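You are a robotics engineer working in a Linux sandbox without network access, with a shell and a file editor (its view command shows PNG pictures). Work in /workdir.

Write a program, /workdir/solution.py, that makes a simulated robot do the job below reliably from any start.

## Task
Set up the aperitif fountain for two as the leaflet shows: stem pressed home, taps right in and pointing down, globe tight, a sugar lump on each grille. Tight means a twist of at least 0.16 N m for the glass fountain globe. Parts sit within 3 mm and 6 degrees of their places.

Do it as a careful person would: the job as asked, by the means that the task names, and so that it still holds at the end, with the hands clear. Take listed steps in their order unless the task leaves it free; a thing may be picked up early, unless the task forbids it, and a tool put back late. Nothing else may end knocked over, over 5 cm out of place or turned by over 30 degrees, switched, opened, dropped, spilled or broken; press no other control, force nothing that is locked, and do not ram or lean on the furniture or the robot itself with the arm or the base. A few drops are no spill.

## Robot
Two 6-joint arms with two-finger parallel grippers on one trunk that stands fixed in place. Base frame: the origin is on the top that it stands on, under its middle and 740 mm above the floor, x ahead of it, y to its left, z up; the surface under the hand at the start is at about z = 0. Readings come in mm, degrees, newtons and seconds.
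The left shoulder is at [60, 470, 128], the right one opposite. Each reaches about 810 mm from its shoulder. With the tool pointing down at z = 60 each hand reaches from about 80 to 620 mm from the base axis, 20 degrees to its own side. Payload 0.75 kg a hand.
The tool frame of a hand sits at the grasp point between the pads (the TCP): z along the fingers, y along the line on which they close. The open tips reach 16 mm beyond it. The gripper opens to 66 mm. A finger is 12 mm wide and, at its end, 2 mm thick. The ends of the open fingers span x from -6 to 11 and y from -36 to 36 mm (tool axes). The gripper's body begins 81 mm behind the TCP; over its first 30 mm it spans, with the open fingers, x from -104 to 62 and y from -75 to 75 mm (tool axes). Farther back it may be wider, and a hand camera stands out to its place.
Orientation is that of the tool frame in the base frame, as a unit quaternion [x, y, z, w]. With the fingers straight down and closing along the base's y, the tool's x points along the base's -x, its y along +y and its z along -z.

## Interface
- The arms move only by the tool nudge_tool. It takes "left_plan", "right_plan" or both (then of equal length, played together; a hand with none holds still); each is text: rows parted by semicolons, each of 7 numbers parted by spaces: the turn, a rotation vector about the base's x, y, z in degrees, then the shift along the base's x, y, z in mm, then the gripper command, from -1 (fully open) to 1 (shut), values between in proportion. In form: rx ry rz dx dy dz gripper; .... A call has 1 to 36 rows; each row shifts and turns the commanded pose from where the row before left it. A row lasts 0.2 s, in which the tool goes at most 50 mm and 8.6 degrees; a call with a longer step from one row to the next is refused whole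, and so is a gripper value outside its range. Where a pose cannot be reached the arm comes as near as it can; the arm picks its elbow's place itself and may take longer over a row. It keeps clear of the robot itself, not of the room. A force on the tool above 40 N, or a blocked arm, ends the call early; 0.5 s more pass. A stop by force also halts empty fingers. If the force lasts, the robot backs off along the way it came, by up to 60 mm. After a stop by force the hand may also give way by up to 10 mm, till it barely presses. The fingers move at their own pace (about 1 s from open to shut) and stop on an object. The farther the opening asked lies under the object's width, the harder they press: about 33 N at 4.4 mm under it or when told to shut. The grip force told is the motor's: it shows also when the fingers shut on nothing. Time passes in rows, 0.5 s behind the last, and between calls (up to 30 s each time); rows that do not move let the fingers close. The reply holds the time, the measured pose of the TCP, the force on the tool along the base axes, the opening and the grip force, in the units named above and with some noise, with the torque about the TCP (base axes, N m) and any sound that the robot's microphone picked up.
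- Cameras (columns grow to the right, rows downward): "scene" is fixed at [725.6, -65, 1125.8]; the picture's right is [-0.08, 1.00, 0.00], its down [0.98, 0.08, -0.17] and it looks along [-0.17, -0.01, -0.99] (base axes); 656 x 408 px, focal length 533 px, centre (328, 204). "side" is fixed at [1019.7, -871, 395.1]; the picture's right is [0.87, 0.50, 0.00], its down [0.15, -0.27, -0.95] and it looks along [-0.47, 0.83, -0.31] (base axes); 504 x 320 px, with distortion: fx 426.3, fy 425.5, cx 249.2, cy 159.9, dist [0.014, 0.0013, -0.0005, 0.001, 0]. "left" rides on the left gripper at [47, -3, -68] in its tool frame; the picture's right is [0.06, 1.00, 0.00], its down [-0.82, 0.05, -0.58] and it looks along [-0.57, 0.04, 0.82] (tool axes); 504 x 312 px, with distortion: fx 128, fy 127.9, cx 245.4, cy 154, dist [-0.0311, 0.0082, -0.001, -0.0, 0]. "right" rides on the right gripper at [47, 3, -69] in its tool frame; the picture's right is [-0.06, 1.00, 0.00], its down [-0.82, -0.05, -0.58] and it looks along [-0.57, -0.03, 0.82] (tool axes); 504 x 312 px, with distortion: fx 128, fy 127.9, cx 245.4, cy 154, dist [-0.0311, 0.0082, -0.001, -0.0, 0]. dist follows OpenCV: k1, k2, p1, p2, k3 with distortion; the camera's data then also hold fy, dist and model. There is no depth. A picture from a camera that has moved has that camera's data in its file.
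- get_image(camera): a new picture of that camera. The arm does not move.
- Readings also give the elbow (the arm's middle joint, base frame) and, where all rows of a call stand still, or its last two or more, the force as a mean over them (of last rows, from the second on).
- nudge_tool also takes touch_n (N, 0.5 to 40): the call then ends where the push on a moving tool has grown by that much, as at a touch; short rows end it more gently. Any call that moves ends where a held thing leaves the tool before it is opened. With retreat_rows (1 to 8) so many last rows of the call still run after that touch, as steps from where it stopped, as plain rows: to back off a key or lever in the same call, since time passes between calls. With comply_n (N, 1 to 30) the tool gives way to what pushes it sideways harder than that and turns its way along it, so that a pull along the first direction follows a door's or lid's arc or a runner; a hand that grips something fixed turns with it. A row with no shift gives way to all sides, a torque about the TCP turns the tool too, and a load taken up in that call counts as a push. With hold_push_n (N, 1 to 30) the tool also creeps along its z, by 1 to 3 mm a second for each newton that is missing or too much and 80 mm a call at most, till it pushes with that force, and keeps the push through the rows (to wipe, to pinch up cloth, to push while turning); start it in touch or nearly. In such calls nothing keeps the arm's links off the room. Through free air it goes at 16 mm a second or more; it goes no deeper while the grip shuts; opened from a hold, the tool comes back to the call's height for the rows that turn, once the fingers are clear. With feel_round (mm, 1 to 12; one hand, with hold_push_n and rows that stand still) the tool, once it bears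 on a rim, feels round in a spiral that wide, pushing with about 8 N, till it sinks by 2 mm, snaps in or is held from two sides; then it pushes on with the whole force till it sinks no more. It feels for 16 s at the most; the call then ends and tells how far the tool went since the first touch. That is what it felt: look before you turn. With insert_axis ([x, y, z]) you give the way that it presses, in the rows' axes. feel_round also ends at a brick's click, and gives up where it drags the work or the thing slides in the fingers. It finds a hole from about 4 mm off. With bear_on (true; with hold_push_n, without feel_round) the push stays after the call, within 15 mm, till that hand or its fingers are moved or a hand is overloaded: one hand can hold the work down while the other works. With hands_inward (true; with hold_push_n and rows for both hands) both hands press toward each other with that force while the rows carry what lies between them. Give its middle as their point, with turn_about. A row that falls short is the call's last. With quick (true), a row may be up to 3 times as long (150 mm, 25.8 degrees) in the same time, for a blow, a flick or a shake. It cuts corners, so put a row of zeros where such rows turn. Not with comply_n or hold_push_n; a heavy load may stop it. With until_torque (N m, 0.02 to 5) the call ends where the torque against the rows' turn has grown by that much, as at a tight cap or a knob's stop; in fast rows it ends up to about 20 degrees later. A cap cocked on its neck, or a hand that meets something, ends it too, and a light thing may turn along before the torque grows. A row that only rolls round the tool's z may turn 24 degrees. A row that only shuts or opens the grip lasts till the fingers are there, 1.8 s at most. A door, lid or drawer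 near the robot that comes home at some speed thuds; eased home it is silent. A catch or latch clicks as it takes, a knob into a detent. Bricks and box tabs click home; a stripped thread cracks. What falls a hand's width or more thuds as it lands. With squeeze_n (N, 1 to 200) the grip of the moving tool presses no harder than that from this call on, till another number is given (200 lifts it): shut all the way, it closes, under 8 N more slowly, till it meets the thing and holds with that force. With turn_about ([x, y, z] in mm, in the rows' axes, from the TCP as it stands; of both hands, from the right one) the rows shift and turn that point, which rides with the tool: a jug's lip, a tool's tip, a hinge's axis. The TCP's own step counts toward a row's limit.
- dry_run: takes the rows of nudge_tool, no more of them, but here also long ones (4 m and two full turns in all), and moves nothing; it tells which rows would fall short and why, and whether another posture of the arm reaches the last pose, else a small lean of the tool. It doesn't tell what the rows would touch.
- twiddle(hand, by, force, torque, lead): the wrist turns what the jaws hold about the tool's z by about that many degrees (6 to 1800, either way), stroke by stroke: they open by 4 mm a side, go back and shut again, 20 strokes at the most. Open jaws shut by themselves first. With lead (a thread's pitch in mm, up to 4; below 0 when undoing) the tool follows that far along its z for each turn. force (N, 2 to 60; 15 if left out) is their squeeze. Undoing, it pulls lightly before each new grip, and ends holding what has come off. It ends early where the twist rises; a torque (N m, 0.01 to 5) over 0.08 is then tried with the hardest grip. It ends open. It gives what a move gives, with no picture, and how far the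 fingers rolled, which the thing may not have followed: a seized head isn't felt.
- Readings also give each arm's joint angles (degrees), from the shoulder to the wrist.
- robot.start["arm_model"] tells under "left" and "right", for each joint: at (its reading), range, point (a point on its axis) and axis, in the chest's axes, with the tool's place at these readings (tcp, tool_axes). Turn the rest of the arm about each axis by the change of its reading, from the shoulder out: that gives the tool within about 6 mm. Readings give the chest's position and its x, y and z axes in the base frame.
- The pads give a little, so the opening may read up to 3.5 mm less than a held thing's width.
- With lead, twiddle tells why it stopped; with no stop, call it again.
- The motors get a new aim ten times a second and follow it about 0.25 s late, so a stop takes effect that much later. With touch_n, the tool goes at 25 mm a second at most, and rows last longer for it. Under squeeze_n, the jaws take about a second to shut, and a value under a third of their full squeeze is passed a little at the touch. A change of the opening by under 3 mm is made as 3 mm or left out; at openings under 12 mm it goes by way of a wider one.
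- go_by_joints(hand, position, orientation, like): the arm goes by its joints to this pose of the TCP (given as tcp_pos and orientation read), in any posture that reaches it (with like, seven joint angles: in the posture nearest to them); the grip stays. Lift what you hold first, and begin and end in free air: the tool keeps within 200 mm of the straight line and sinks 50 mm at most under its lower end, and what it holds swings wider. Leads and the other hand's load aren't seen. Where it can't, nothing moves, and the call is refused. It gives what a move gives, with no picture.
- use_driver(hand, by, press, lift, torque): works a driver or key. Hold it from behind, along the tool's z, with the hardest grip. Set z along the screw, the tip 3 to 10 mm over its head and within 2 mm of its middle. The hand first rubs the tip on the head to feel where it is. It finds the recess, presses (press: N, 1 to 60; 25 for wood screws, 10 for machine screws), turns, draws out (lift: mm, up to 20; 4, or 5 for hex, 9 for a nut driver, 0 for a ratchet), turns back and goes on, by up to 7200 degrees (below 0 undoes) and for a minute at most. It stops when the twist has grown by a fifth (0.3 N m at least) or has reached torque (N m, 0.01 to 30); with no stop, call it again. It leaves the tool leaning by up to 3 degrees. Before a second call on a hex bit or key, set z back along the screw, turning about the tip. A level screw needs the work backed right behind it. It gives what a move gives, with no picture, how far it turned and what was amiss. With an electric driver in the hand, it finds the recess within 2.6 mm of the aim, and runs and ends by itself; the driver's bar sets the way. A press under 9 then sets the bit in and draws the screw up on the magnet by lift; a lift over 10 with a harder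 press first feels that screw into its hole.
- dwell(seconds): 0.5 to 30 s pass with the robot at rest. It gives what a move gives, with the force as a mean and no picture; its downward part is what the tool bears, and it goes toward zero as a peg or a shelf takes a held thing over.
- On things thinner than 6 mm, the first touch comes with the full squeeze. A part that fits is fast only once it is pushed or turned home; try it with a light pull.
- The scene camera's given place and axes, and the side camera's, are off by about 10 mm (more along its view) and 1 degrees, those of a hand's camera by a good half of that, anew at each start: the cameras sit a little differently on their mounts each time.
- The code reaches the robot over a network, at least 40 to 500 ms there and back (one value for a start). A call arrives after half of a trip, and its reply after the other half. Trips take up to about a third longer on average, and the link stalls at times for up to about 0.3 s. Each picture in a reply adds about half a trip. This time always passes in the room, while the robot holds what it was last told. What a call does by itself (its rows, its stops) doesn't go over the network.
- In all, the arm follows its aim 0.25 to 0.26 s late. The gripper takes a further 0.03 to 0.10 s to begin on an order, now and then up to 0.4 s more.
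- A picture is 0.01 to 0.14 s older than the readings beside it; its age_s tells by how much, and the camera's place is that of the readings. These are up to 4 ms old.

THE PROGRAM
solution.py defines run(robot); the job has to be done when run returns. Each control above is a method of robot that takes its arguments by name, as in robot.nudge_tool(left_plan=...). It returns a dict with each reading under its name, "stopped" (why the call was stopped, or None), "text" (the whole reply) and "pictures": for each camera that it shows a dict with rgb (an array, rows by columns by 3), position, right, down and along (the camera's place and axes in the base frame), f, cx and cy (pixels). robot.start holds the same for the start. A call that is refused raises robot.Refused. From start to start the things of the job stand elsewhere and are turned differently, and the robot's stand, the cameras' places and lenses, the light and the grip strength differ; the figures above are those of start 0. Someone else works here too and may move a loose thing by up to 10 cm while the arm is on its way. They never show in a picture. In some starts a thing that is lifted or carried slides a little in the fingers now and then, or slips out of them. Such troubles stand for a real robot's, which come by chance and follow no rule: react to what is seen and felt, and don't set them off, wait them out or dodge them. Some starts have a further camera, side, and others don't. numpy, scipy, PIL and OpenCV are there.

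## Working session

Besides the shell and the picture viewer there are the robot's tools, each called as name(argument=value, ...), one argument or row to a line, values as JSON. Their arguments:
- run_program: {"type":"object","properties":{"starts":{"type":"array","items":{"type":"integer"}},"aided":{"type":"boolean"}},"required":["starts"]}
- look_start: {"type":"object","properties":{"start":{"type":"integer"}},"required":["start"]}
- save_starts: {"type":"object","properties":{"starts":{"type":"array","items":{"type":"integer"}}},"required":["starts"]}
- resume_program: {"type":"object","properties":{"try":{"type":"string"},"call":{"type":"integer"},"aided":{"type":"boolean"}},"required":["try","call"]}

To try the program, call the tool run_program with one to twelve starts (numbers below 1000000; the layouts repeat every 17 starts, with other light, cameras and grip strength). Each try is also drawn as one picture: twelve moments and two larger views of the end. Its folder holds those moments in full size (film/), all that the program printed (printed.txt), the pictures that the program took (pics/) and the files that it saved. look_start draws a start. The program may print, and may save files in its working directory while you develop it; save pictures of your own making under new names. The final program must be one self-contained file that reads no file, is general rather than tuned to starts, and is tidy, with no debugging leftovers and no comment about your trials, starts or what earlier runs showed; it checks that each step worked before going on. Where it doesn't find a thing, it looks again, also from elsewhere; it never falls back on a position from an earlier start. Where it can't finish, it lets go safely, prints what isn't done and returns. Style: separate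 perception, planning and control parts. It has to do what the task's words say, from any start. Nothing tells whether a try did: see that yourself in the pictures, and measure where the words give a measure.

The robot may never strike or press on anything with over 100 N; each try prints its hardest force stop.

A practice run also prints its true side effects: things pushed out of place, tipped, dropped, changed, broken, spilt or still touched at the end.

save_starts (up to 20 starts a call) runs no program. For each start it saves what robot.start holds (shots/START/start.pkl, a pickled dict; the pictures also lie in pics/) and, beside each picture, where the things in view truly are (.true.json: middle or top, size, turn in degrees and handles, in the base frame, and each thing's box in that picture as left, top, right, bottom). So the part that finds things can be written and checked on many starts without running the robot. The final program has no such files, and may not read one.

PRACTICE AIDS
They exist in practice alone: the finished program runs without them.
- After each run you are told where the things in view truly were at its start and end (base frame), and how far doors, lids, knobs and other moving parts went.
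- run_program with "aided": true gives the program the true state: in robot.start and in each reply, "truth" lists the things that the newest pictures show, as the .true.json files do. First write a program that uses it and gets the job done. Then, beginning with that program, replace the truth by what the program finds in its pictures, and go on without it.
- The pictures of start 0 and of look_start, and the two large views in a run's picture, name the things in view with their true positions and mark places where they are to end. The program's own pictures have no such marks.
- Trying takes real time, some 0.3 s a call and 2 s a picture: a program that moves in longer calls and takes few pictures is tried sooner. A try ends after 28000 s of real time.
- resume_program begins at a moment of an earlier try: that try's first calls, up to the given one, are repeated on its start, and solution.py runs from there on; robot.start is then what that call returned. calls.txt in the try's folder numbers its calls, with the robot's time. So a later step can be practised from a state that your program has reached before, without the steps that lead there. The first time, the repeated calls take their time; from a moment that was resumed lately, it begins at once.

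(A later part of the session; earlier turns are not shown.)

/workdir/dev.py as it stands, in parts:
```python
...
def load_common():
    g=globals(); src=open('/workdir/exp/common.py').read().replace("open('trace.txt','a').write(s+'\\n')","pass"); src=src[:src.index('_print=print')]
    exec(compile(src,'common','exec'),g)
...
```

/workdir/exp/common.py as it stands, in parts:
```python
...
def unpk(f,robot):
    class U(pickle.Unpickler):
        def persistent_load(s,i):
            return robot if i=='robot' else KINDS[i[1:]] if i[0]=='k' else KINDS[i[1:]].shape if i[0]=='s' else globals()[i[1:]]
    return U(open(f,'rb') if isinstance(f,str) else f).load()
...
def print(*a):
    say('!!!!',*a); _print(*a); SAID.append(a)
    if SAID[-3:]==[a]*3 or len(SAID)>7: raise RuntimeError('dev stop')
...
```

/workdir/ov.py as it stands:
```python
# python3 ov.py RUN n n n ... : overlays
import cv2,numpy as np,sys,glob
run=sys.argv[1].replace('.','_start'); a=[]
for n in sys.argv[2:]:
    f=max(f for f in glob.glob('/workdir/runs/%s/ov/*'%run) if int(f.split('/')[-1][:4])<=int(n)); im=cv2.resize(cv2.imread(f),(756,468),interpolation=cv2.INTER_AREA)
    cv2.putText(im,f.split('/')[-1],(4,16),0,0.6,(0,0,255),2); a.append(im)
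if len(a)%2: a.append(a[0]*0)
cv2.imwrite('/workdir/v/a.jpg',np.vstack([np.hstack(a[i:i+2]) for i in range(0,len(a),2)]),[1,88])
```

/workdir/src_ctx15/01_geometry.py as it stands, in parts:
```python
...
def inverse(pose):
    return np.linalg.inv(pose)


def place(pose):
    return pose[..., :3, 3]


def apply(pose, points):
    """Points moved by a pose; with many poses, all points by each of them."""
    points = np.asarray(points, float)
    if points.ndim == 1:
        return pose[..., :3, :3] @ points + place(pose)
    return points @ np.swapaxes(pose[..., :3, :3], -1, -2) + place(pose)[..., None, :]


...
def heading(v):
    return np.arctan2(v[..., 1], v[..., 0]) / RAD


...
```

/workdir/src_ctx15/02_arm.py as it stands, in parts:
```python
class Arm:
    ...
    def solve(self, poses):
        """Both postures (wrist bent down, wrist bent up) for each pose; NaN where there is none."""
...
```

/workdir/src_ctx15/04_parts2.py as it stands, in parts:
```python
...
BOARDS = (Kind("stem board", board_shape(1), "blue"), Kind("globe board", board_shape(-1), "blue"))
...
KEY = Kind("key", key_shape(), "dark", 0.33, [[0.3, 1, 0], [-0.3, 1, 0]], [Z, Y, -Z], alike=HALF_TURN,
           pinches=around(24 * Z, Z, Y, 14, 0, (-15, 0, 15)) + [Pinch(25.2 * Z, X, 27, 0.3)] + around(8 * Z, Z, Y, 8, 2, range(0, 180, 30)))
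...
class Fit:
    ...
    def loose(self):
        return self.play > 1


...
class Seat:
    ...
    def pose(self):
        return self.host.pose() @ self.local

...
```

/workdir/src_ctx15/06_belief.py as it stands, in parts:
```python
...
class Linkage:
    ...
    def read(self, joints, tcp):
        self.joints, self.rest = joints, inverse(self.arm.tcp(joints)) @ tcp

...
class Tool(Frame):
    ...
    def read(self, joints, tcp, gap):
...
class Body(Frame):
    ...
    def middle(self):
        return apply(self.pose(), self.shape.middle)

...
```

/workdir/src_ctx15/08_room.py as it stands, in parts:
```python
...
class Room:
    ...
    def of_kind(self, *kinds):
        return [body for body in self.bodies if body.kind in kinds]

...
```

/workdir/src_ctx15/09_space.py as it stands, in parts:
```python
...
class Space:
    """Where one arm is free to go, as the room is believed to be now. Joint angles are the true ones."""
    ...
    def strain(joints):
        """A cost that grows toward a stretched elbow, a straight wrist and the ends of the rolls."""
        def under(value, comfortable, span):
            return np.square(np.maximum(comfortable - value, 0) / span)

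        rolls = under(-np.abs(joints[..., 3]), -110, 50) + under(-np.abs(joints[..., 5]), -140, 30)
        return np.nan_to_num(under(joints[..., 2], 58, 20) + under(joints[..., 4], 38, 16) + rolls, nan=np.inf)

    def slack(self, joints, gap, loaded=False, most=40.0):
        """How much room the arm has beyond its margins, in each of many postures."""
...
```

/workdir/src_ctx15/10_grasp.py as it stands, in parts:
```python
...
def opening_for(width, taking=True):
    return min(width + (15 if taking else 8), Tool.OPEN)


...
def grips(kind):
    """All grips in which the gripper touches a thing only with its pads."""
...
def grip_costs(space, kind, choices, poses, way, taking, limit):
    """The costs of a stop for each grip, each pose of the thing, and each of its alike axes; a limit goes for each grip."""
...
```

```bash
cd /workdir && cat exp/common.py | head -150; cat tr.sh; cat q1.py; cat dev.py | head -60
```

```text
import pickle,time,traceback,os,io
np.set_printoptions(precision=2,suppress=True,linewidth=200)
def things_of(e): return e['truth'] if isinstance(e['truth'],list) else e['truth']['things']
KINDS={k.name:k for k in (PLINTH,LEAFLET,STEM,GLASS,GRILLE,LUMP,TAP,KEY,GLOBE,*BOARDS)}
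BY_WORD=dict(stem=STEM,glass=GLASS,grille=GRILLE,lump=LUMP,tap=TAP,key=KEY,globe=GLOBE)
OUT=[]
def say(*a):
    s=' '.join(('%.2f'%x if isinstance(x,(float,np.floating)) else str(x)) for x in a)
    open('trace.txt','a').write(s+'\n')
class Spy:
    """dev wrapper: counts and logs calls"""
    def __init__(s,robot): s.r=robot; s.start=robot.start; s.Refused=robot.Refused; s.n=0; s.log=[]; s.truth=None
    def __getattr__(s,name):
        def call(**k):
            r=getattr(s.r,name)(**k); s.n+=1
            if 'truth' in r and name=='get_image': s.truth=things_of(r)
            s.log.append((s.n,name,k,{a:b for a,b in r.items() if a not in('pictures',)}))
            if name!='get_image':
                extra=[l for l in r['text'].split('\n') if not l.startswith(('left_','right_','t:','chest'))]
                extra=[l for l in extra if l.strip()]
                extra=[l for l in extra if 'joints allow' not in l and 'stops so far' not in l]
                if extra or r.get('stopped'): say('  #',s.n,extra)
            return r
        return call
class Pk(pickle.Pickler):
    def persistent_id(s,o):
        if isinstance(o,Spy): return 'robot'
        if isinstance(o,Kind) and o.name in KINDS: return 'k'+o.name
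        if isinstance(o,Shape):
            for k in KINDS.values():
                if o is k.shape: return 's'+k.name
        if isinstance(o,type) and o.__name__ in globals() and globals()[o.__name__] is o and o.__module__==Kind.__module__: return 'c'+o.__name__
    def reducer_override(s,o):
        if type(o).__module__==Kind.__module__ and not isinstance(o,type) and hasattr(o,'__dict__') and not callable(o):
            return object.__new__,(type(o),),{k:v for k,v in o.__dict__.items() if k not in('prepare','place_plinth','tints','standout','colours','greenery','hues')}
        return NotImplemented
def unpk(f,robot):
    class U(pickle.Unpickler):
        def persistent_load(s,i):
            return robot if i=='robot' else KINDS[i[1:]] if i[0]=='k' else KINDS[i[1:]].shape if i[0]=='s' else globals()[i[1:]]
    return U(open(f,'rb') if isinstance(f,str) else f).load()
def checkpoint(w,tag,*more):
    os.makedirs('ck',exist_ok=True); Pk(open('ck/%04d_%s.pkl'%(w.robot.n,tag),'wb')).dump((w.robot.n,w,*more)); say('== checkpoint',w.robot.n,tag)
def overlay(room,P,n):
    os.makedirs('ov',exist_ok=True); k=2.4
    im=cv2.resize(np.clip(P.rgb[...,::-1],0,255).astype(np.uint8),None,fx=k,fy=k,interpolation=cv2.INTER_CUBIC)
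    P.pose=room.cameras[P.camera].pose()
    for b in room.bodies:
        if b.known and b.kind is not LEAFLET:
            for p in Edges(P,b.shape,b.pose(),room.blockers(P.camera,b),spacing=3).pixels:
                cv2.circle(im,(int(((p[0]+.5)*k-.5)*16),int(((p[1]+.5)*k-.5)*16)),14,(0,255,0) if b.seen() else (0,0,255) if b.match else (255,0,255),-1,cv2.LINE_AA,4)
    cv2.imwrite('ov/%04d_%s.jpg'%(n,P.camera),im,[1,80])
def snapshot(w,P):
    import zlib
    os.makedirs('st',exist_ok=True); f=io.BytesIO(); Q=copy.copy(P); Q.rgb=P.rgb.astype(np.uint8)
    Pk(f).dump((w.room,Q,w.robot.truth)); open('st/%04d_%s.z'%(w.robot.n,P.camera),'wb').write(zlib.compress(f.getvalue(),1))
def unsnap(fn):
    import zlib
    room,P,truth=unpk(io.BytesIO(zlib.decompress(open(fn,'rb').read())),None); P.matches={}; P.rgb=P.rgb.astype(np.float32)
    return room,P,truth
def look(w,camera,bodies=None):
    t=time.time(); P=w.photograph(camera); snapshot(w,P); w.room.see(P,bodies)
    say('  look',w.robot.n,camera,' '.join('%s:%.2f'%(b.kind.name.split()[-1],b.match) for b in w.room.bodies if b.match is not None and b.known),'(%.1fs)'%(time.time()-t))
    overlay(w.room,P,w.robot.n); return P
Scout.look=look
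def traced(cls,name,fn):
    f=getattr(cls,name)
    def g(*a,**k):
        r=f(*a,**k)
        try: fn(r,*a,**k)
        except Exception as e: say('LOGERR',name,repr(e))
        return r
    setattr(cls,name,g)
def state(h):
    r=h.reply; s=h.side
    return 'F',np.array(r[s+'_contact_force']),'T',np.array(r[s+'_ft_torque']),'gap',h.tool.gap,'sur',h.command-h.linkage.joints-h.leads(h.linkage.joints).mean(0)
traced(Hand,'glide',lambda r,h,goal,*a,**k:say('    glide',h.robot.n,h.side[0],'miss',difference(h.tool.pose(),goal).round(1),'push',float(norm(h.push)),*state(h)))
traced(Hand,'settle',lambda r,h,goal,*a,**k:say('    settle',h.robot.n,h.side[0],'%.1f'%r,difference(h.tool.pose(),goal).round(1)))
traced(Hand,'travel',lambda r,h,goal,*a,**k:say('    travel',h.robot.n,h.side[0],'q',h.linkage.joints.round(0),'miss',difference(h.tool.pose(),goal).round(1) if goal.ndim>1 else ''))
traced(Hand,'set_jaws',lambda r,h,*a,**k:say('    jaws',h.robot.n,a,'gap',h.tool.gap,'grip',h.reply[h.side+'_gripper_force']))
def true_of(w,part):
    c=[t for t in w.robot.truth or [] if 'size' in t and not t['name'].startswith('board') and t['name'].split()[-1]==part.kind.name.split()[-1]]
    if not c: return 'no truth'
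    t=min(c,key=lambda t:norm(t['centre']-part.middle())); return t['centre'],t['yaw'],t['tilt'],'est',part.middle(),float(heading(part.pose()[:3,0])),float(angle_between(part.pose()[:3,2],Z))
def rel(part,seat): return difference(inverse(seat.pose())@part.pose()@shift(FITS[part.kind].tip),shift(FITS[part.kind].tip))
def nm(k): return k.name.split()[-1]
def before(cls,name,fn):
    f=getattr(cls,name)
    def g(*a,**k):
        fn(*a,**k); return f(*a,**k)
    setattr(cls,name,g)
def timed(name):
    f=globals()[name]
    def g(*a,**k):
        t=time.process_time(); r=f(*a,**k); t=time.process_time()-t
        if t>4: say('    slow',name,'%.0fs'%t)
        return r
    globals()[name]=g
for _n in ('plan_pairing','plan_detour','plan_plinth','plan_view','plan_stroke','fit_lying','fit_held','plan_laying_down'): timed(_n)
before(Job,'advance',lambda w:checkpoint(w,'next'))
before(Job,'recover',lambda w:checkpoint(w,'recover'))
traced(Scout,'survey',lambda r,w:[say('survey',b.kind.name,b.known,*true_of(w,b)) for b in w.room.bodies if b.kind not in BOARDS])
traced(Scout,'fit',lambda r,w,part,views,**k:say('  fit',w.robot.n,nm(part.kind),r,part.match,*true_of(w,part)))
traced(Job,'choose',lambda r,w,seats:say('choose',nm(r[0].kind),r[2].side,'cost',r[2].cost,'width',r[2].width,*(['tilt',float(angle_between((r[2].goal@r[2].grip)[:3,2],-Z)),'xup',float((r[2].goal@r[2].grip)[2,0])] if r[2].side else [])))
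before(Worker,'drag',lambda w,tr:say('drag',tr.side,tr.cost,difference(tr.goal,w.plinth.pose())[[0,1,5]]))
traced(Worker,'drag',lambda r,w,tr:say('dragged',difference(tr.goal,w.plinth.pose())[[0,1,5]],*true_of(w,w.plinth)))
traced(Worker,'lift',lambda r,w,part,tr:say('lifted',w.robot.n,nm(part.kind),difference(inverse(part.local),tr.grip).round(1),part.match,*true_of(w,part)))
traced(Worker,'measure',lambda r,w,hand,part,*a:say('  measured',w.robot.n,*true_of(w,part)))
traced(Hand,'press',lambda r,h,*a,**k:say('  pressed',h.robot.n,'left',r,'push',float(norm(h.push)),h.heard))
traced(Worker,'insert',lambda r,w,hand,part,seat:say('inside',w.robot.n,rel(part,seat)))
traced(Worker,'press_home',lambda r,w,hand,part,seat:say('home',w.robot.n,rel(part,seat),r))
traced(Worker,'put_down',lambda r,w,hand,part,*a:say('put down',w.robot.n,*true_of(w,part)))
traced(Job,'confirm',lambda r,w,seat,*a:say('CONFIRM',w.robot.n,nm(seat.kind),seat.done,*([rel(seat.part,seat).round(1),*true_of(w,seat.part)[:3],'plinth',*true_of(w,w.plinth)[:2]] if seat.part else [])))
traced(Worker,'stroke',lambda r,w,hand,seat,*a:say('stroke',w.robot.n,r[0],'gap',hand.tool.gap,'h',float(seat.height(w.room.of_kind(GLOBE)[0])),*true_of(w,w.room.of_kind(GLOBE)[0])[:2],*true_of(w,w.plinth)[:2]))
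_refit=Worker.refit_held
def refit_held(w,hand,part,pictures):
    a=part.local; _refit(w,hand,part,pictures)
    if part.local is not a: say('  REFIT',w.robot.n,nm(part.kind),difference(part.local@shift(part.shape.middle),a@shift(part.shape.middle)).round(1))
Worker.refit_held=refit_held
traced(Worker,'centre',lambda r,w,hand,part,seat,*a:say('centred',w.robot.n,rel(part,seat)))
traced(Job,'review',lambda r,w:say('REVIEW',w.robot.n,*['%s%s'%(nm(s.kind),rel(s.part,s).round(1)) for s in w.seats if s.part]))
_print=print
SAID=[]
def print(*a):
    say('!!!!',*a); _print(*a); SAID.append(a)
    if SAID[-3:]==[a]*3 or len(SAID)>7: raise RuntimeError('dev stop')
def run(robot):
    spy=Spy(robot); t=time.time()
    try:
        if robot.start['t']>0:
            spy.n,w=unpk(open('/workdir/exp/resume.txt').read().split()[0],spy); w.room.read(robot.start)
            w.__dict__.setdefault('drags',9); w.__dict__.setdefault('reviewed',False)
            for h in w.hands.values(): h.__dict__.setdefault('roll',np.zeros(3))
            for st in w.seats: st.__dict__.setdefault('unscrewed',FITS[st.kind].thread)
            if 'recover' in open('/workdir/exp/resume.txt').read(): w.recover()
        else: w=Job(spy)
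        main(w)
        say('END',[nm(s.kind) for s in w.seats if not s.done],'calls',spy.n,'real %.0f cpu %.0f'%(time.time()-t,time.process_time()))
    except Exception as e:
        say(traceback.format_exc())
        if "dev stop" not in str(e): _print(traceback.format_exc()[-250:])
    pickle.dump(spy.log,open('log.pkl','wb'))
def main(w): w.run()
#!/bin/bash
# ./tr.sh RUN START [width] : short trace
grep -v "^    glide\|^  look\|^    travel\|^    settle\|^    jaws\|^== check\|^survey" /workdir/runs/$1_start$2/trace.txt | sed "/^Traceback/,\$d" | grep -v "stops so far\|^  File\|^    [~^a-z]*[~^]" | sed 's/  */ /g; s/\.0\([],]\)/\1/g; s/\.00 / /g' | cut -c1-${3:-170}
exec(open('/workdir/dev.py').read()); load_common()
n,w=unpk('runs/036_start104/ck/0481_next.pkl',None)
for k in SIDES: w.room.tools[k].read(Hand.PARKED,w.room.tools[k].parent.arm.tcp(Hand.PARKED),66)
for _ in range(4):
    t=time.time()
    seats=[s for s in w.seats if s.kind is KEY and not s.done]
    part,seat,T=plan_pairing(w.room,w.loose(KEY),seats)
    print(part.middle(),part.pose()[:3,2],T.side,T.cost,T.detour,T.width,T.side and (place(T.goal),T.goal[:3,2]),T.side and T.middle,time.time()-t)
    if not T.detour: break
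    part.reset(None,T.goal,np.zeros(6))
import glob,pickle,sys,time,json,os
for _f in sorted(glob.glob('/workdir/src/[0-9][0-9]_*.py')): exec(compile(open(_f).read(),_f,'exec'))
np.set_printoptions(precision=2,suppress=True,linewidth=200)
def load(p): return pickle.load(open(p,'rb'))
def start_of(s): return load(f'/workdir/shots/{s}/start.pkl')
def sheet(tiles,cols,fn='/workdir/v/a.jpg'):
    tiles=list(tiles)
    while len(tiles)%cols: tiles.append(tiles[0]*0)
    cv2.imwrite(fn,np.vstack([np.hstack(tiles[i:i+cols]) for i in range(0,len(tiles),cols)]),[1,88])
def zoom(P,uv,half,size,marks=(),gamma=0.85,label=''):
    size=np.broadcast_to(size,2); k=size[0]/(2*half); M=np.array([[k,0,size[0]/2-uv[0]*k],[0,k,size[1]/2-uv[1]*k]])
    im=cv2.warpAffine(P.rgb[...,::-1],M,tuple(int(s) for s in size),flags=cv2.INTER_CUBIC)
    im=np.ascontiguousarray((255*(np.clip(im,0,255)/255.)**gamma).astype(np.uint8))
    for pts,col in marks:
        for p in np.asarray(pts).reshape(-1,2)@M[:,:2].T+M[:,2]:
            if np.all(np.abs(p)<5000): cv2.circle(im,(int(p[0]*16),int(p[1]*16)),18,col,-1,cv2.LINE_AA,4)
    cv2.putText(im,str(label),(4,16),0,0.5,(0,0,255),1)
    return im
def tcp_read(r,h):
    T=shift(r[h+'_tcp_pos']); T[:3,:3]=Rotation.from_quat(r[h+'_orientation']).as_matrix(); return T
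def load_common():
    g=globals(); src=open('/workdir/exp/common.py').read().replace("open('trace.txt','a').write(s+'\\n')","pass"); src=src[:src.index('_print=print')]
    exec(compile(src,'common','exec'),g)
def snaps(run): return sorted(glob.glob(f'/workdir/runs/{run}/st/*.z'))
def snap(run,n): return unsnap(max(f for f in snaps(run) if int(f.split('/')[-1][:4])<=n))
```

```bash
cd /workdir && export OMP_NUM_THREADS=1; ./tr.sh 037 113 190 | tail -48; echo ------; ./tr.sh 037 114 190 | tail -40
```

```text
choose tap left cost 0.37 width 20 tilt 40.07 xup -0.64
lifted 485 tap [ 0.6 0.1 0.4 0.7 -0.1 0.1] 0.55 [505, 268, 58] -113 15 est [501.16 276.55 58.41] -112.67 14.47
 measured 491 [519, 86, 158] 66 0 est [516.98 94.18 158.82] 66.29 0.05
 measured 498 [515, 81, 159] 65 0 est [512.97 89.29 159.44] 65.67 0.14
 pressed 504 left -0.84 push 1.50 
 pressed 513 left 0.97 push 6 
home 513 [-0.63 -1.28 -0.1 -0.14 -0.12 0.46] False
 measured 516 [507, 62, 160] 65 0 est [505.24 70.23 160.55] 65.14 0.83
inside 516 [ 0.24 0.52 0.26 -0.69 0.41 -0.6 ]
CONFIRM 521 tap True [ 0.1 -0.2 -0.3 -0.3 1.1 0. ] [507, 62, 159] 65 2 plinth [489, 24, 19] -115.00
 fit 526 key True 0.56 [517, 351, 23] 160 0 est [511.77 359.1 21.81] 163.23 1.22
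 fit 531 key True 0.60 [543, -426, 23] -151 0 est [ 547.51 -418.08 22.87] 31.10 0.73
choose key left cost 0.52 width 27 tilt 30.33 xup -0.50
lifted 540 key [ 0.2 -0.2 1.1 0.9 -0.9 -0.3] 0.45 [518, 350, 66] 161 1 est [512.21 358.65 65.25] -18.79 1.84
 measured 546 [520, 89, 202] -113 2 est [517.02 96.95 202.75] 66.81 1.40
 measured 549 [520, 88, 194] -114 2 est [516.92 95.8 194.16] 66.36 1.67
 pressed 554 left -0.13 push 0 
 pressed 565 left 4.51 push 12 
home 565 [ 0.2 0.01 -0.49 -0.18 -0.16 0.13] False
 measured 568 [520, 88, 176] -114 1 est [516.58 95.98 175.3 ] 65.83 2.82
inside 568 [ 0.13 1.93 0.65 2.96 -0.73 0.19]
CONFIRM 578 key True [-0.1 -0.4 0.3 -0.4 -0.3 2.3] [520, 87, 176] -114 2 plinth [489, 24, 19] -115.00
choose key right cost 1.27 width 14 tilt 41.50 xup -0.66
lifted 589 key [ 0.4 -0.7 0. 2.2 -0.4 2.9] 0.45 [545, -425, 66] -151 0 est [ 551.16 -416.99 65.35] -150.83 2.04
 measured 596 [458, -41, 200] -115 2 est [457.83 -34.32 199.67] -115.06 0.78
 measured 600 [459, -40, 195] -114 2 est [458.61 -33.2 195.08] -112.76 1.95
 pressed 607 left 0.30 push 0 
 pressed 620 left 3.74 push 12 
home 620 [ 0.51 -0.1 -1.26 -0.24 0.16 -0.21] False
 measured 623 [459, -40, 175] -115 3 est [459.16 -32.57 174.51] -114.17 0.75
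inside 623 [ 0.47 0.24 0.15 0.04 -1.84 0.39]
CONFIRM 632 key True [ 0.2 -0.3 0.5 -0. -0.4 -1. ] [459, -40, 176] -116 2 plinth [489, 24, 19] -115.00
CONFIRM 647 key True [ 0.1 -0.4 0.5 -0.2 -0.8 -1. ] [459, -40, 176] -116 2 plinth [489, 24, 19] -115.00
CONFIRM 656 key True [ 0. 0.2 0.3 0.7 -0.5 2.2] [520, 87, 176] -114 2 plinth [489, 24, 19] -115.00
CONFIRM 662 lump False [ 2.3 0.1 -0.1 0.6 0.2 0.4] [459, -41, 110] -114 0 plinth [489, 24, 19] -115.00
REVIEW 662 stem[ 0.4 -0.2 0.2 -0.2 0.1 -0.2] glass[-0.7 1.4 1.1 0.6 0.9 -0.8] glass[ 1.1 -0. 0.4 -0.3 -0.5 1.3] grille[ 0.8 1. 0.4 0.2 0.8 -4.7] grille[ 0.4 0. 0.1 -0.6 -1.2 -0.1] lump[ 2.3 
lifted 672 lump [-1.2 0.2 1.3 0.1 -0.1 0.7] 0.58 [456, -40, 120] -114 0 est [455.95 -33.22 120.44] -114.24 0.23
 REFIT 674 lump [ 4.5 0. -8.7 -0. -30.8 0. ]
!!!! Trouble: the sugar lump has turned in the fingers.
 REFIT 678 lump [-5.5 0.4 13.6 0.4 46.4 -0.7]
!!!! Trouble: the sugar lump has turned in the fingers.
 pressed 690 left 5.80 push 1.50 
put down 693 [463, -384, 42] -1 16 est [ 468.91 -377.9 13.19] 0.11 0.24
 fit 699 lump True 0.78 [464, -385, 14] -1 0 est [ 469.27 -378.98 14.58] -0.87 1.86
choose lump right cost 2.49 width 18 tilt 29.88 xup 0.50
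lifted 707 lump [ 0.2 0. -1.1 0. -1.4 -0.3] 0.69 [464, -385, 57] -1 1 est [ 469.07 -378.29 58.6 ] -0.09 3.07
 REFIT 709 lump [ -6.4 0. -11.9 0. -25.4 -0. ]
!!!! Trouble: the sugar lump has turned in the fingers.
------
home 474 [ 0.03 -1.23 -0.59 -0.33 -0.12 0.06] False
 measured 477 [491, -66, 160] -70 2 est [502.3 -69.31 160.29] -65.65 1.56
 REFIT 482 tap [-1.4 -2. 1.8 2.9 0.5 3.9]
 measured 482 [498, -84, 160] -73 1 est [511.32 -86.5 159.75] -70.77 0.96
 pressed 488 left 8.20 push 3 
 measured 492 [500, -91, 160] -71 3 est [513.15 -92.11 160.85] -69.46 2.26
 pressed 501 left -1.21 push 1.50 
 pressed 512 left 2.08 push 6 
home 512 [ 0.48 0.34 0.55 0.07 -0.37 -0.08] False
 measured 515 [493, -69, 160] -73 1 est [506.09 -70.23 160.4 ] -73.58 0.29
inside 515 [ 0.38 0.34 0.06 0.2 -0.29 -1.45]
CONFIRM 520 tap True [ 0.7 0.5 -0.2 0.4 1.6 -1.6] [493, -69, 159] -73 2 plinth [481, -29, 19] 108.00
choose tap left cost 7.06 width 11.30 tilt 57.16 xup -0.08
!!!! Trouble: the tap is not where it was.
 slow fit_lying 10s
 fit 531 tap False None [573, 209, 17] 63 90 est [542.42 169.45 17.67] 63.02 89.37
 slow fit_lying 10s
 fit 536 tap False None [573, 209, 17] 63 90 est [579.66 134.41 23.15] -14.59 160.86
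 slow fit_lying 10s
 fit 542 tap True 0.46 [573, 209, 17] 63 90 est [586.56 207.09 17.92] 62.25 90.16
choose tap left cost 32.13 width 11.30 tilt 0 xup -0.00
lifted 552 tap [ 0. -1.2 0.6 -1.1 0.3 1.6] 0.52 [573, 210, 61] 62 90 est [586.08 207.21 60.94] 62.18 88.55
 pressed 560 left 6.12 push 1.50 
put down 563 [309, 354, 34] 144 91 est [323.95 350.38 9.77] 143.96 89.63
 slow fit_lying 14s
 fit 567 tap True 0.48 [311, 352, 9] 144 90 est [323.45 350.29 11.06] 143.95 89.70
choose tap left cost 31.05 width 11.30 tilt 0 xup -0.00
lifted 575 tap [ 0.5 -1. 0.5 -1.3 -0.4 -0.8] 0.58 [309, 352, 54] 144 90 est [322.51 350.73 53.89] 143.35 89.56
 pressed 583 left 6.40 push 1.50 
put down 586 [310, 352, 33] -71 90 est [325.39 351.13 10.01] -71.97 89.38
 slow fit_lying 12s
 fit 590 tap True 0.45 [312, 353, 9] -72 90 est [325.66 350.99 11.04] -73.63 89.44
choose tap left cost 5.12 width 11.30 tilt 57.16 xup -0.08
!!!! Trouble: the fingers did not get hold of the tap as planned.
 fit 609 tap True 0.54 [312, 353, 9] -72 90 est [325.58 350.78 10.38] -73.59 89.04
choose tap left cost 5.72 width 11.30 tilt 57.16 xup -0.08
!!!! Trouble: the fingers did not get hold of the tap as planned.
 fit 627 tap True 0.52 [312, 353, 9] -72 90 est [325.65 350.8 10.15] -73.39 89.04
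choose tap left cost 6.01 width 11.30 tilt 57.16 xup -0.08
!!!! Trouble: the fingers did not get hold of the tap as planned.
```

```bash
cd /workdir && export OMP_NUM_THREADS=1; grep -n "" runs/037_start114/trace.txt | sed -n '/fit 590/,/fit 609/p' | cut -c1-260; python3 zz.py lump 45 037.113:672 037.113:674 037.113:678 037.113:681 037.113:707 037.113:709
```

```text
695:  fit 590 tap True 0.45 [312.0, 353.0, 9.0] -72.00 90 est [325.66 350.99  11.04] -73.63 89.44
696:choose tap left cost 5.12 width 11.30 tilt 57.16 xup -0.08
697:    travel 592 l q [ 23.  24. 100.   3.  92. -61.] miss [-0.9 -0.9 -1.8 -0.1  0.7  0.2]
698:  look 593 left board:0.74 tap:0.51 (1.3s)
699:    glide 594 l miss [-0.6  0.9 -0.1 -0.   0.   0.3] push 0.00 F [-0.8  1.4 -0.1] T [-0.04 -0.02 -0.01] gap 25.70 sur [ 0.09  0.45 -0.02 -0.27 -0.07  0.13]
700:  look 595 left board:0.57 tap:0.50 (1.3s)
701:    settle 595 l 1.0 [-0.6  1.   0.1  0.1 -0.2  0.4]
702:    glide 596 l miss [ 2.4 -0.   3.6 -0.1 -0.3  0.2] push 0.00 F [ 3.4 -0.4 15. ] T [ 0.1  -0.18 -0.05] gap 24.80 sur [ 0.25  0.6   0.57  0.23 -0.57 -0.19]
703:    settle 599 l 4.0 [ 2.   0.2  3.5 -0.5 -1.3  0.2]
704:    jaws 600 (np.float64(26.3),) gap 25.10 grip 0.10
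705:    glide 601 l miss [-1.1  0.8 -2.6  0.2  0.2  0. ] push 0.00 F [-1.8  0.1 -0.8] T [-0.07 -0.11 -0.02] gap 25.70 sur [-0.16 -0.16 -0.9  -0.15  0.57  0.12]
706:!!!! Trouble: the fingers did not get hold of the tap as planned.
707:== checkpoint 601 recover
708:    travel 604 l q [ -0. -19. 100.   0.  90.  -0.] miss 
709:  look 605 scene board:0.74 board:0.71 plinth:0.78 grille:0.28 grille:0.65 stem:0.63 globe:0.62 tap:0.56 tap:0.47 (1.3s)
710:== checkpoint 605 next
711:    travel 606 l q [ 18.   7. 106.   6.  85.  14.] miss 
712:  look 607 left board:0.66 plinth:0.48 (1.1s)
713:    travel 608 l q [ 54.  26.  96. -28. 101.  86.] miss 
714:  look 609 left board:0.62 (1.0s)
715:  fit 609 tap True 0.54 [312.0, 353.0, 9.0] -72.00 90 est [325.58 350.78  10.38] -73.59 89.04
```

View /workdir/v/a.jpg

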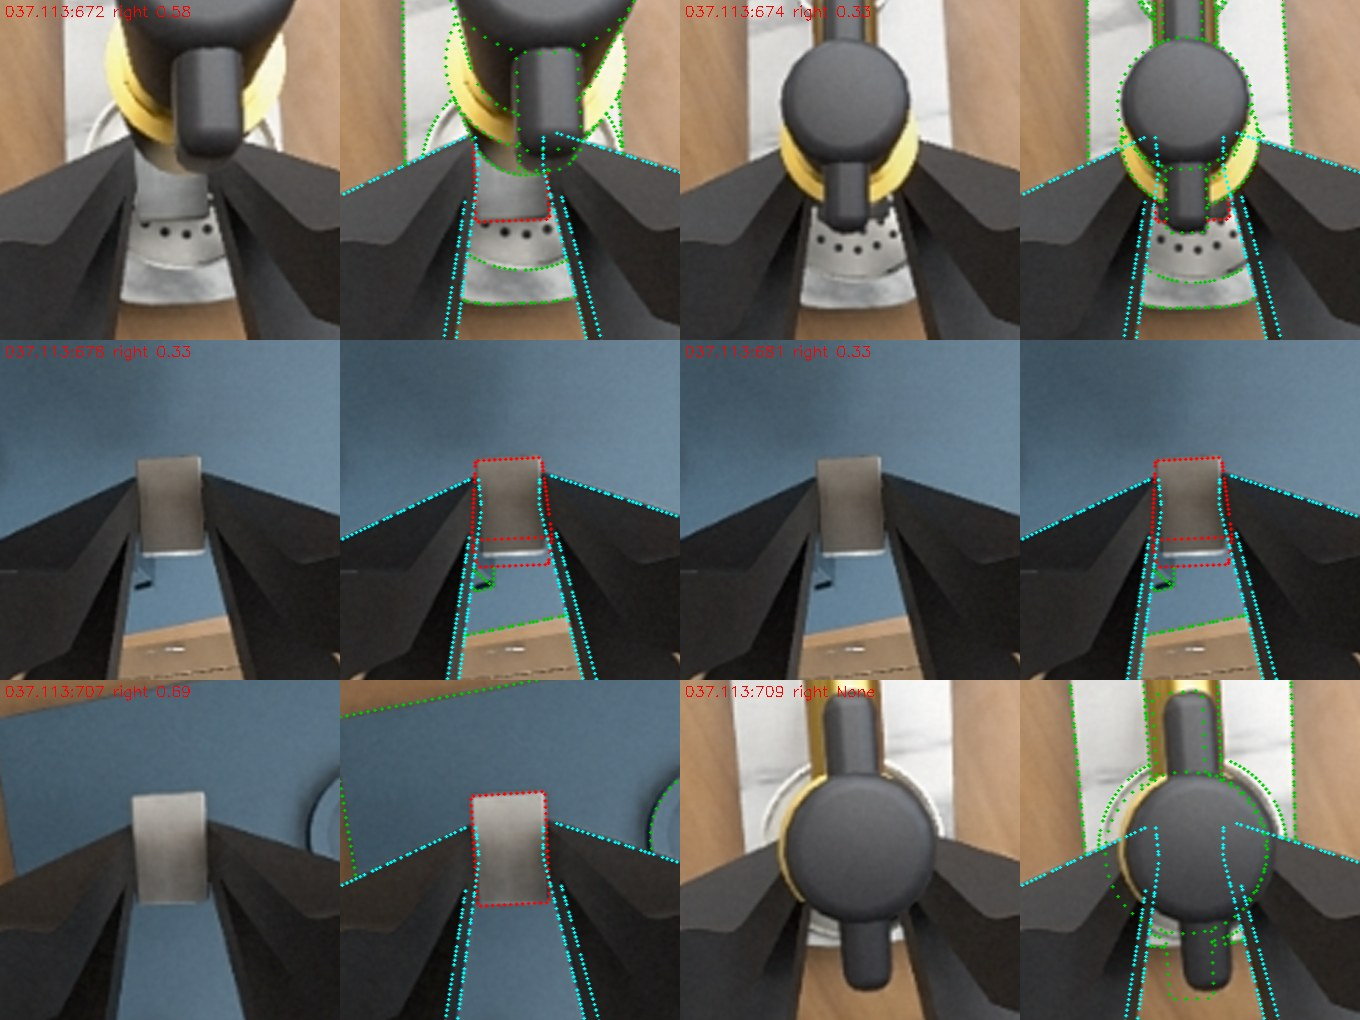

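```bash
cd /workdir && export OMP_NUM_THREADS=1; ./tr.sh 037 111 190 | tail -22; ls runs/037_start111/ck | tail -8; grep -n "def gripper_balls" -A22 src/04_parts.py; grep -n "def arm_balls" -A16 src/04_parts.py; grep -n "GRIPPER_BALLS =" -B12 -A6 src/04_parts.py | head -60
```

```text
 measured 754 [362, -5, 198] -18 4 est [360.53 1.6 198.02] 162.40 2.17
 measured 757 [359, -5, 196] -19 4 est [357.56 1.65 195.66] 162.22 2.43
 pressed 766 left -4.95 push 1.50 
 pressed 776 left 2.33 push 12 
home 776 [-0.57 0.77 -2.67 0.43 0.22 0.17] False
 measured 779 [360, -5, 175] -19 3 est [358.4 0.28 174.38] 161.96 3.34
inside 779 [-0.61 0.75 0.46 1.19 0.84 -0.86]
CONFIRM 788 key True [-0.2 0.1 0.6 0.4 0.2 -2.5] [360, -5, 176] -20 2 plinth [428, -26, 19] -18.00
choose key right cost 5.73 width 27 tilt 79.49 xup 0.98
!!!! Trouble: the fingers did not get hold of the key as planned.
 slow fit_lying 9s
 fit 807 key True 0.50 [657, -348, 8] -95 96 est [ 657.99 -342.93 8.46] -91.30 96.16
choose key None cost inf width None
!!!! Trouble: no hand can take the key to its place.
 slow fit_lying 8s
 fit 815 key True 0.49 [657, -348, 8] -95 96 est [ 657.77 -343.25 8.42] -88.29 94.37
choose key None cost inf width None
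!!!! Trouble: no hand can take the key to its place.
 slow fit_lying 8s
 fit 823 key True 0.43 [657, -348, 8] -95 96 est [ 657.77 -343.16 8.33] -87.01 91.65
choose key None cost inf width None
!!!! Trouble: no hand can take the key to its place.
0724_next.pkl
0788_next.pkl
0799_recover.pkl
0803_next.pkl
0807_recover.pkl
0811_next.pkl
0815_recover.pkl
0819_next.pkl
44:def gripper_balls(gap):
45-    fingers = [(FINGER_BALLS + [0, gap / 2, 0, 0, 0]) * [1, side, 1, 1, 1] for side in (1, -1)]
46-    return np.vstack([GRIPPER_BALLS, *fingers])
47-
48-
49-def arm_balls(arm, joints, at_tool):
50-    """Centres, radii and margins of balls that cover an arm, and of those given in its tool's axes."""
51-    links = arm.links(joints)
52-    groups = ((links[1], UPPER_ARM_BALLS), (links[2], FOREARM_BALLS), (links[-1], at_tool))
53-    return np.concatenate([apply(link, balls[:, :3]) for link, balls in groups], -2), *np.vstack([b for _, b in groups])[:, 3:].T
54-
55-
56-class Balls:
57-    """Balls in the room, which can be in the way like a shape."""
58-
59-    def __init__(self, centres, radii):
60-        self.centres, self.radii = centres, radii
61-        self.middle = centres.mean(0)
62-        self.radius = (norm(centres - self.middle) + radii).max()
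63-
64-    @property
65-    def corners(self):
66-        return self.centres[:, None] + self.radii[:, None, None] * SPOKES
49:def arm_balls(arm, joints, at_tool):
50-    """Centres, radii and margins of balls that cover an arm, and of those given in its tool's axes."""
51-    links = arm.links(joints)
52-    groups = ((links[1], UPPER_ARM_BALLS), (links[2], FOREARM_BALLS), (links[-1], at_tool))
53-    return np.concatenate([apply(link, balls[:, :3]) for link, balls in groups], -2), *np.vstack([b for _, b in groups])[:, 3:].T
54-
55-
56-class Balls:
57-    """Balls in the room, which can be in the way like a shape."""
58-
59-    def __init__(self, centres, radii):
60-        self.centres, self.radii = centres, radii
61-        self.middle = centres.mean(0)
62-        self.radius = (norm(centres - self.middle) + radii).max()
63-
64-    @property
65-    def corners(self):
20-             p(17.5, 5.4, -38), p(18.4, 25.7, -38), p(-27.8, 7, -55), p(-24, 26.7, -55), p(16, 7, -55)]
21-    root = [p(x, y, z) for y in (7.7, 26.7) for x, z in ((22, -41), (26.4, -49), (20, -81), (-19.5, -81), (-19.5, -50))]
22-    return shape.solid(blade).solid(root).finish()
23-
24-
25-FINGERS = {side: finger_shape(side) for side in (1, -1)}
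26-
27-EYE, GAZE = np.array([47, 0, -68]), unit([-0.57, 0, 0.82])    # about where the camera sits and looks, in tool axes
28-
29-# Balls that cover the arm's links, the gripper and one finger (y from the pad outward): x, y, z, radius, margin.
30-UPPER_ARM_BALLS = np.array([[0, y, z, 30, 11] for y in (-26, 26) for z in np.linspace(90, 306, 7)])
31-FOREARM_BALLS = np.array([[0, 0, z, 34, 15] for z in np.linspace(45, 261, 7)])
32:GRIPPER_BALLS = np.array([
33-    *([0, y, -92, 20, 7] for y in (-62, -37, -12, 12, 37, 62)),
34-    *([x, y, z, 17, 6] for x, z in ((-97, -113), (-79, -121)) for y in (-10, 10)),
35-    [-50, 0, -112, 22, 7], [52, 0, -76, 14, 6], [35, 0, -88, 11, 6],
36-    [0, 0, -125, 32, 8], [0, 0, -160, 30, 8], [0, 0, -200, 36, 10]], float)
37-FINGER_BALLS = np.array([
38-    [-0.4, 1.2, 14, 2, 0.8], [5.4, 1.2, 14, 2, 0.8], [-1, 2, 10, 3, 0.8], [5, 2, 10, 3, 0.8],
```

```bash
cd /workdir && export OMP_NUM_THREADS=1; sed -n '/^choose key right cost 5.73/,/recover/p' runs/037_start111/trace.txt | cut -c1-230; ./tr.sh 037 111 190 | grep -n "!!!!" | head; cat > q4.py <<'E'
exec(open('/workdir/dev.py').read()); load_common()
n,w=unpk('runs/037_start111/ck/0807_recover.pkl',None)
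part=w.loose(KEY)[0]
print(part.middle(),part.pose()[:3,:3], w.room.front)
for b in w.room.of_kind(*BOARDS): print(b.kind.name,place(b.pose()),heading(b.pose()[:3,0]), apply(inverse(b.pose()),part.middle()))
ch=grips(KEY)
for side in ['right']:
    sp=Space(w.room,side,[part],alone=True)
    tools=part.pose()@KEY.alike[:,None]@ch.poses
    J=sp.arm.solve(tools)[0]
    for wd in np.unique(ch.widths):
        m=(ch.widths==wd)&~np.isnan(J[...,0])
        j=J[m]; sl=sp.slack(j,opening_for(wd)); sl2=sp.slack(j,wd+8)
        o=np.argsort(-sl2)[:8]
        print('width',wd,len(j))
        for i in o: print('  ',j[i].round(0),'slack %.1f %.1f'%(sl[i],sl2[i]),'strain %.1f'%sp.strain(j[i]))
    c=grip_costs(sp,KEY,ch,part.pose()[None],45*Z,True,99); print(np.sort(c.ravel())[:10])
E
python3 q4.py; python3 ov.py 037.111 792 794 805 807
```

```text
choose key right cost 5.73 width 27 tilt 79.49 xup 0.98
    travel 789 l q [ -0. -20. 100.   0.  90.  -0.] miss 
    travel 790 r q [ 5. 46. 53. 18. 71.  8.] miss [ 1.7  0.1  2.   0.  -0.4  0. ]
  look 791 right board:0.88 key:0.34 (0.9s)
    glide 792 r miss [-0.5  0.3 -0.6  0.   0.  -0.1] push 0.00 F [2.5 0.1 0.9] T [-0.03  0.08  0.06] gap 41.20 sur [ 0.06  0.55 -0.09  0.08 -0.03 -0.22]
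  look 793 right board:0.83 key:0.33 (1.0s)
    settle 793 r 1.0 [-0.5  0.7 -0.7 -0.3  0.9 -0.4]
    glide 794 r miss [ 1.1 -0.4  8.2  0.3 -0.7 -0.3] push 0.00 F [ 0.8 -0.8  2.4] T [0.   0.07 0.02] gap 41.20 sur [ 0.16  1.22 -0.04 -0.07 -0.12 -0.28]
    settle 797 r 3.8 [ 1.5 -0.7  3.   0.  -2.  -0.5]
    jaws 798 (np.int64(42),) gap 41.00 grip 0.00
    glide 799 r miss [-2.1 -0.5 -5.2 -0.3  0.7  0.1] push 0.00 F [ 5.7  0.2 -1. ] T [-0.01 -0.14 -0.06] gap 41.20 sur [-0.08 -1.6  -0.16 -0.05  0.35 -0.09]
!!!! Trouble: the fingers did not get hold of the key as planned.
== checkpoint 799 recover
11:!!!! Trouble: a thing slipped out of the fingers.
145:!!!! Trouble: the plinth is not where it should be.
165:!!!! Trouble: a thing slipped out of the fingers.
181:!!!! Trouble: the fingers did not get hold of the key as planned.
185:!!!! Trouble: no hand can take the key to its place.
189:!!!! Trouble: no hand can take the key to its place.
193:!!!! Trouble: no hand can take the key to its place.
[ 657.99 -342.93    8.46] [[-0.02 -0.11 -0.99]
 [-0.88  0.48 -0.04]
 [ 0.48  0.87 -0.11]] 717.0
globe board [ 505.63 -286.19    0.15] 90.2950408167279 [ -57.54 -152.06    8.33]
stem board [531.75 328.21  -0.44] 82.14125556856291 [-647.6  -216.81    7.9 ]
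width 8 8
   [  12.   60.   31.   -0.   82. -171.] slack 5.0 5.0 strain 2.8
   [  12.   60.   31.   -0.   82. -171.] slack 5.0 5.0 strain 2.8
   [12. 63. 26. -0. 85.  9.] slack 4.8 4.9 strain 2.5
   [12. 63. 26. -0. 85.  9.] slack 4.8 4.9 strain 2.5
   [  1.  59.  39.  32.  78. 172.] slack -1.2 0.6 strain 2.0
   [  1.  59.  39.  32.  78. 172.] slack -1.2 0.6 strain 2.0
   [ 1. 61. 36. 32. 80. -7.] slack -1.3 0.5 strain 1.2
   [ 1. 61. 36. 32. 80. -7.] slack -1.3 0.5 strain 1.2
width 14 260
   [ -3.  60.  45.  47.  79. -19.] slack -7.6 -5.1 strain 0.4
   [ -3.  60.  45.  47.  79. -19.] slack -7.6 -5.1 strain 0.4
   [ -3.  58.  48.  47.  79. 160.] slack -7.8 -5.8 strain 0.7
   [ -3.  58.  48.  47.  79. 160.] slack -7.8 -5.8 strain 0.7
   [ -3.  51.  64.  54.  64. -28.] slack -9.1 -6.8 strain 0.0
   [ -3.  51.  64.  54.  64. -28.] slack -9.1 -6.8 strain 0.0
   [ -3.  50.  66.  54.  63. 151.] slack -10.1 -7.6 strain 0.1
   [ -3.  50.  66.  54.  63. 151.] slack -10.1 -7.6 strain 0.1
width 27 120
   [ 23.  55.  48. -34.  75.  28.] slack -7.9 -6.2 strain 0.3
   [ 23.  55.  48. -34.  75.  28.] slack -7.9 -6.2 strain 0.3
   [  23.   54.   50.  -34.   74. -151.] slack -8.0 -6.3 strain 0.3
   [  23.   54.   50.  -34.   74. -151.] slack -8.0 -6.3 strain 0.3
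   [ 24.  47.  65. -43.  59.  38.] slack -9.0 -7.3 strain 0.0
   [ 24.  47.  65. -43.  59.  38.] slack -9.0 -7.3 strain 0.0
   [  24.   47.   67.  -43.   59. -141.] slack -9.8 -8.1 strain 0.0
   [  24.   47.   67.  -43.   59. -141.] slack -9.8 -8.1 strain 0.0
[inf inf inf inf inf inf inf inf inf inf]
```

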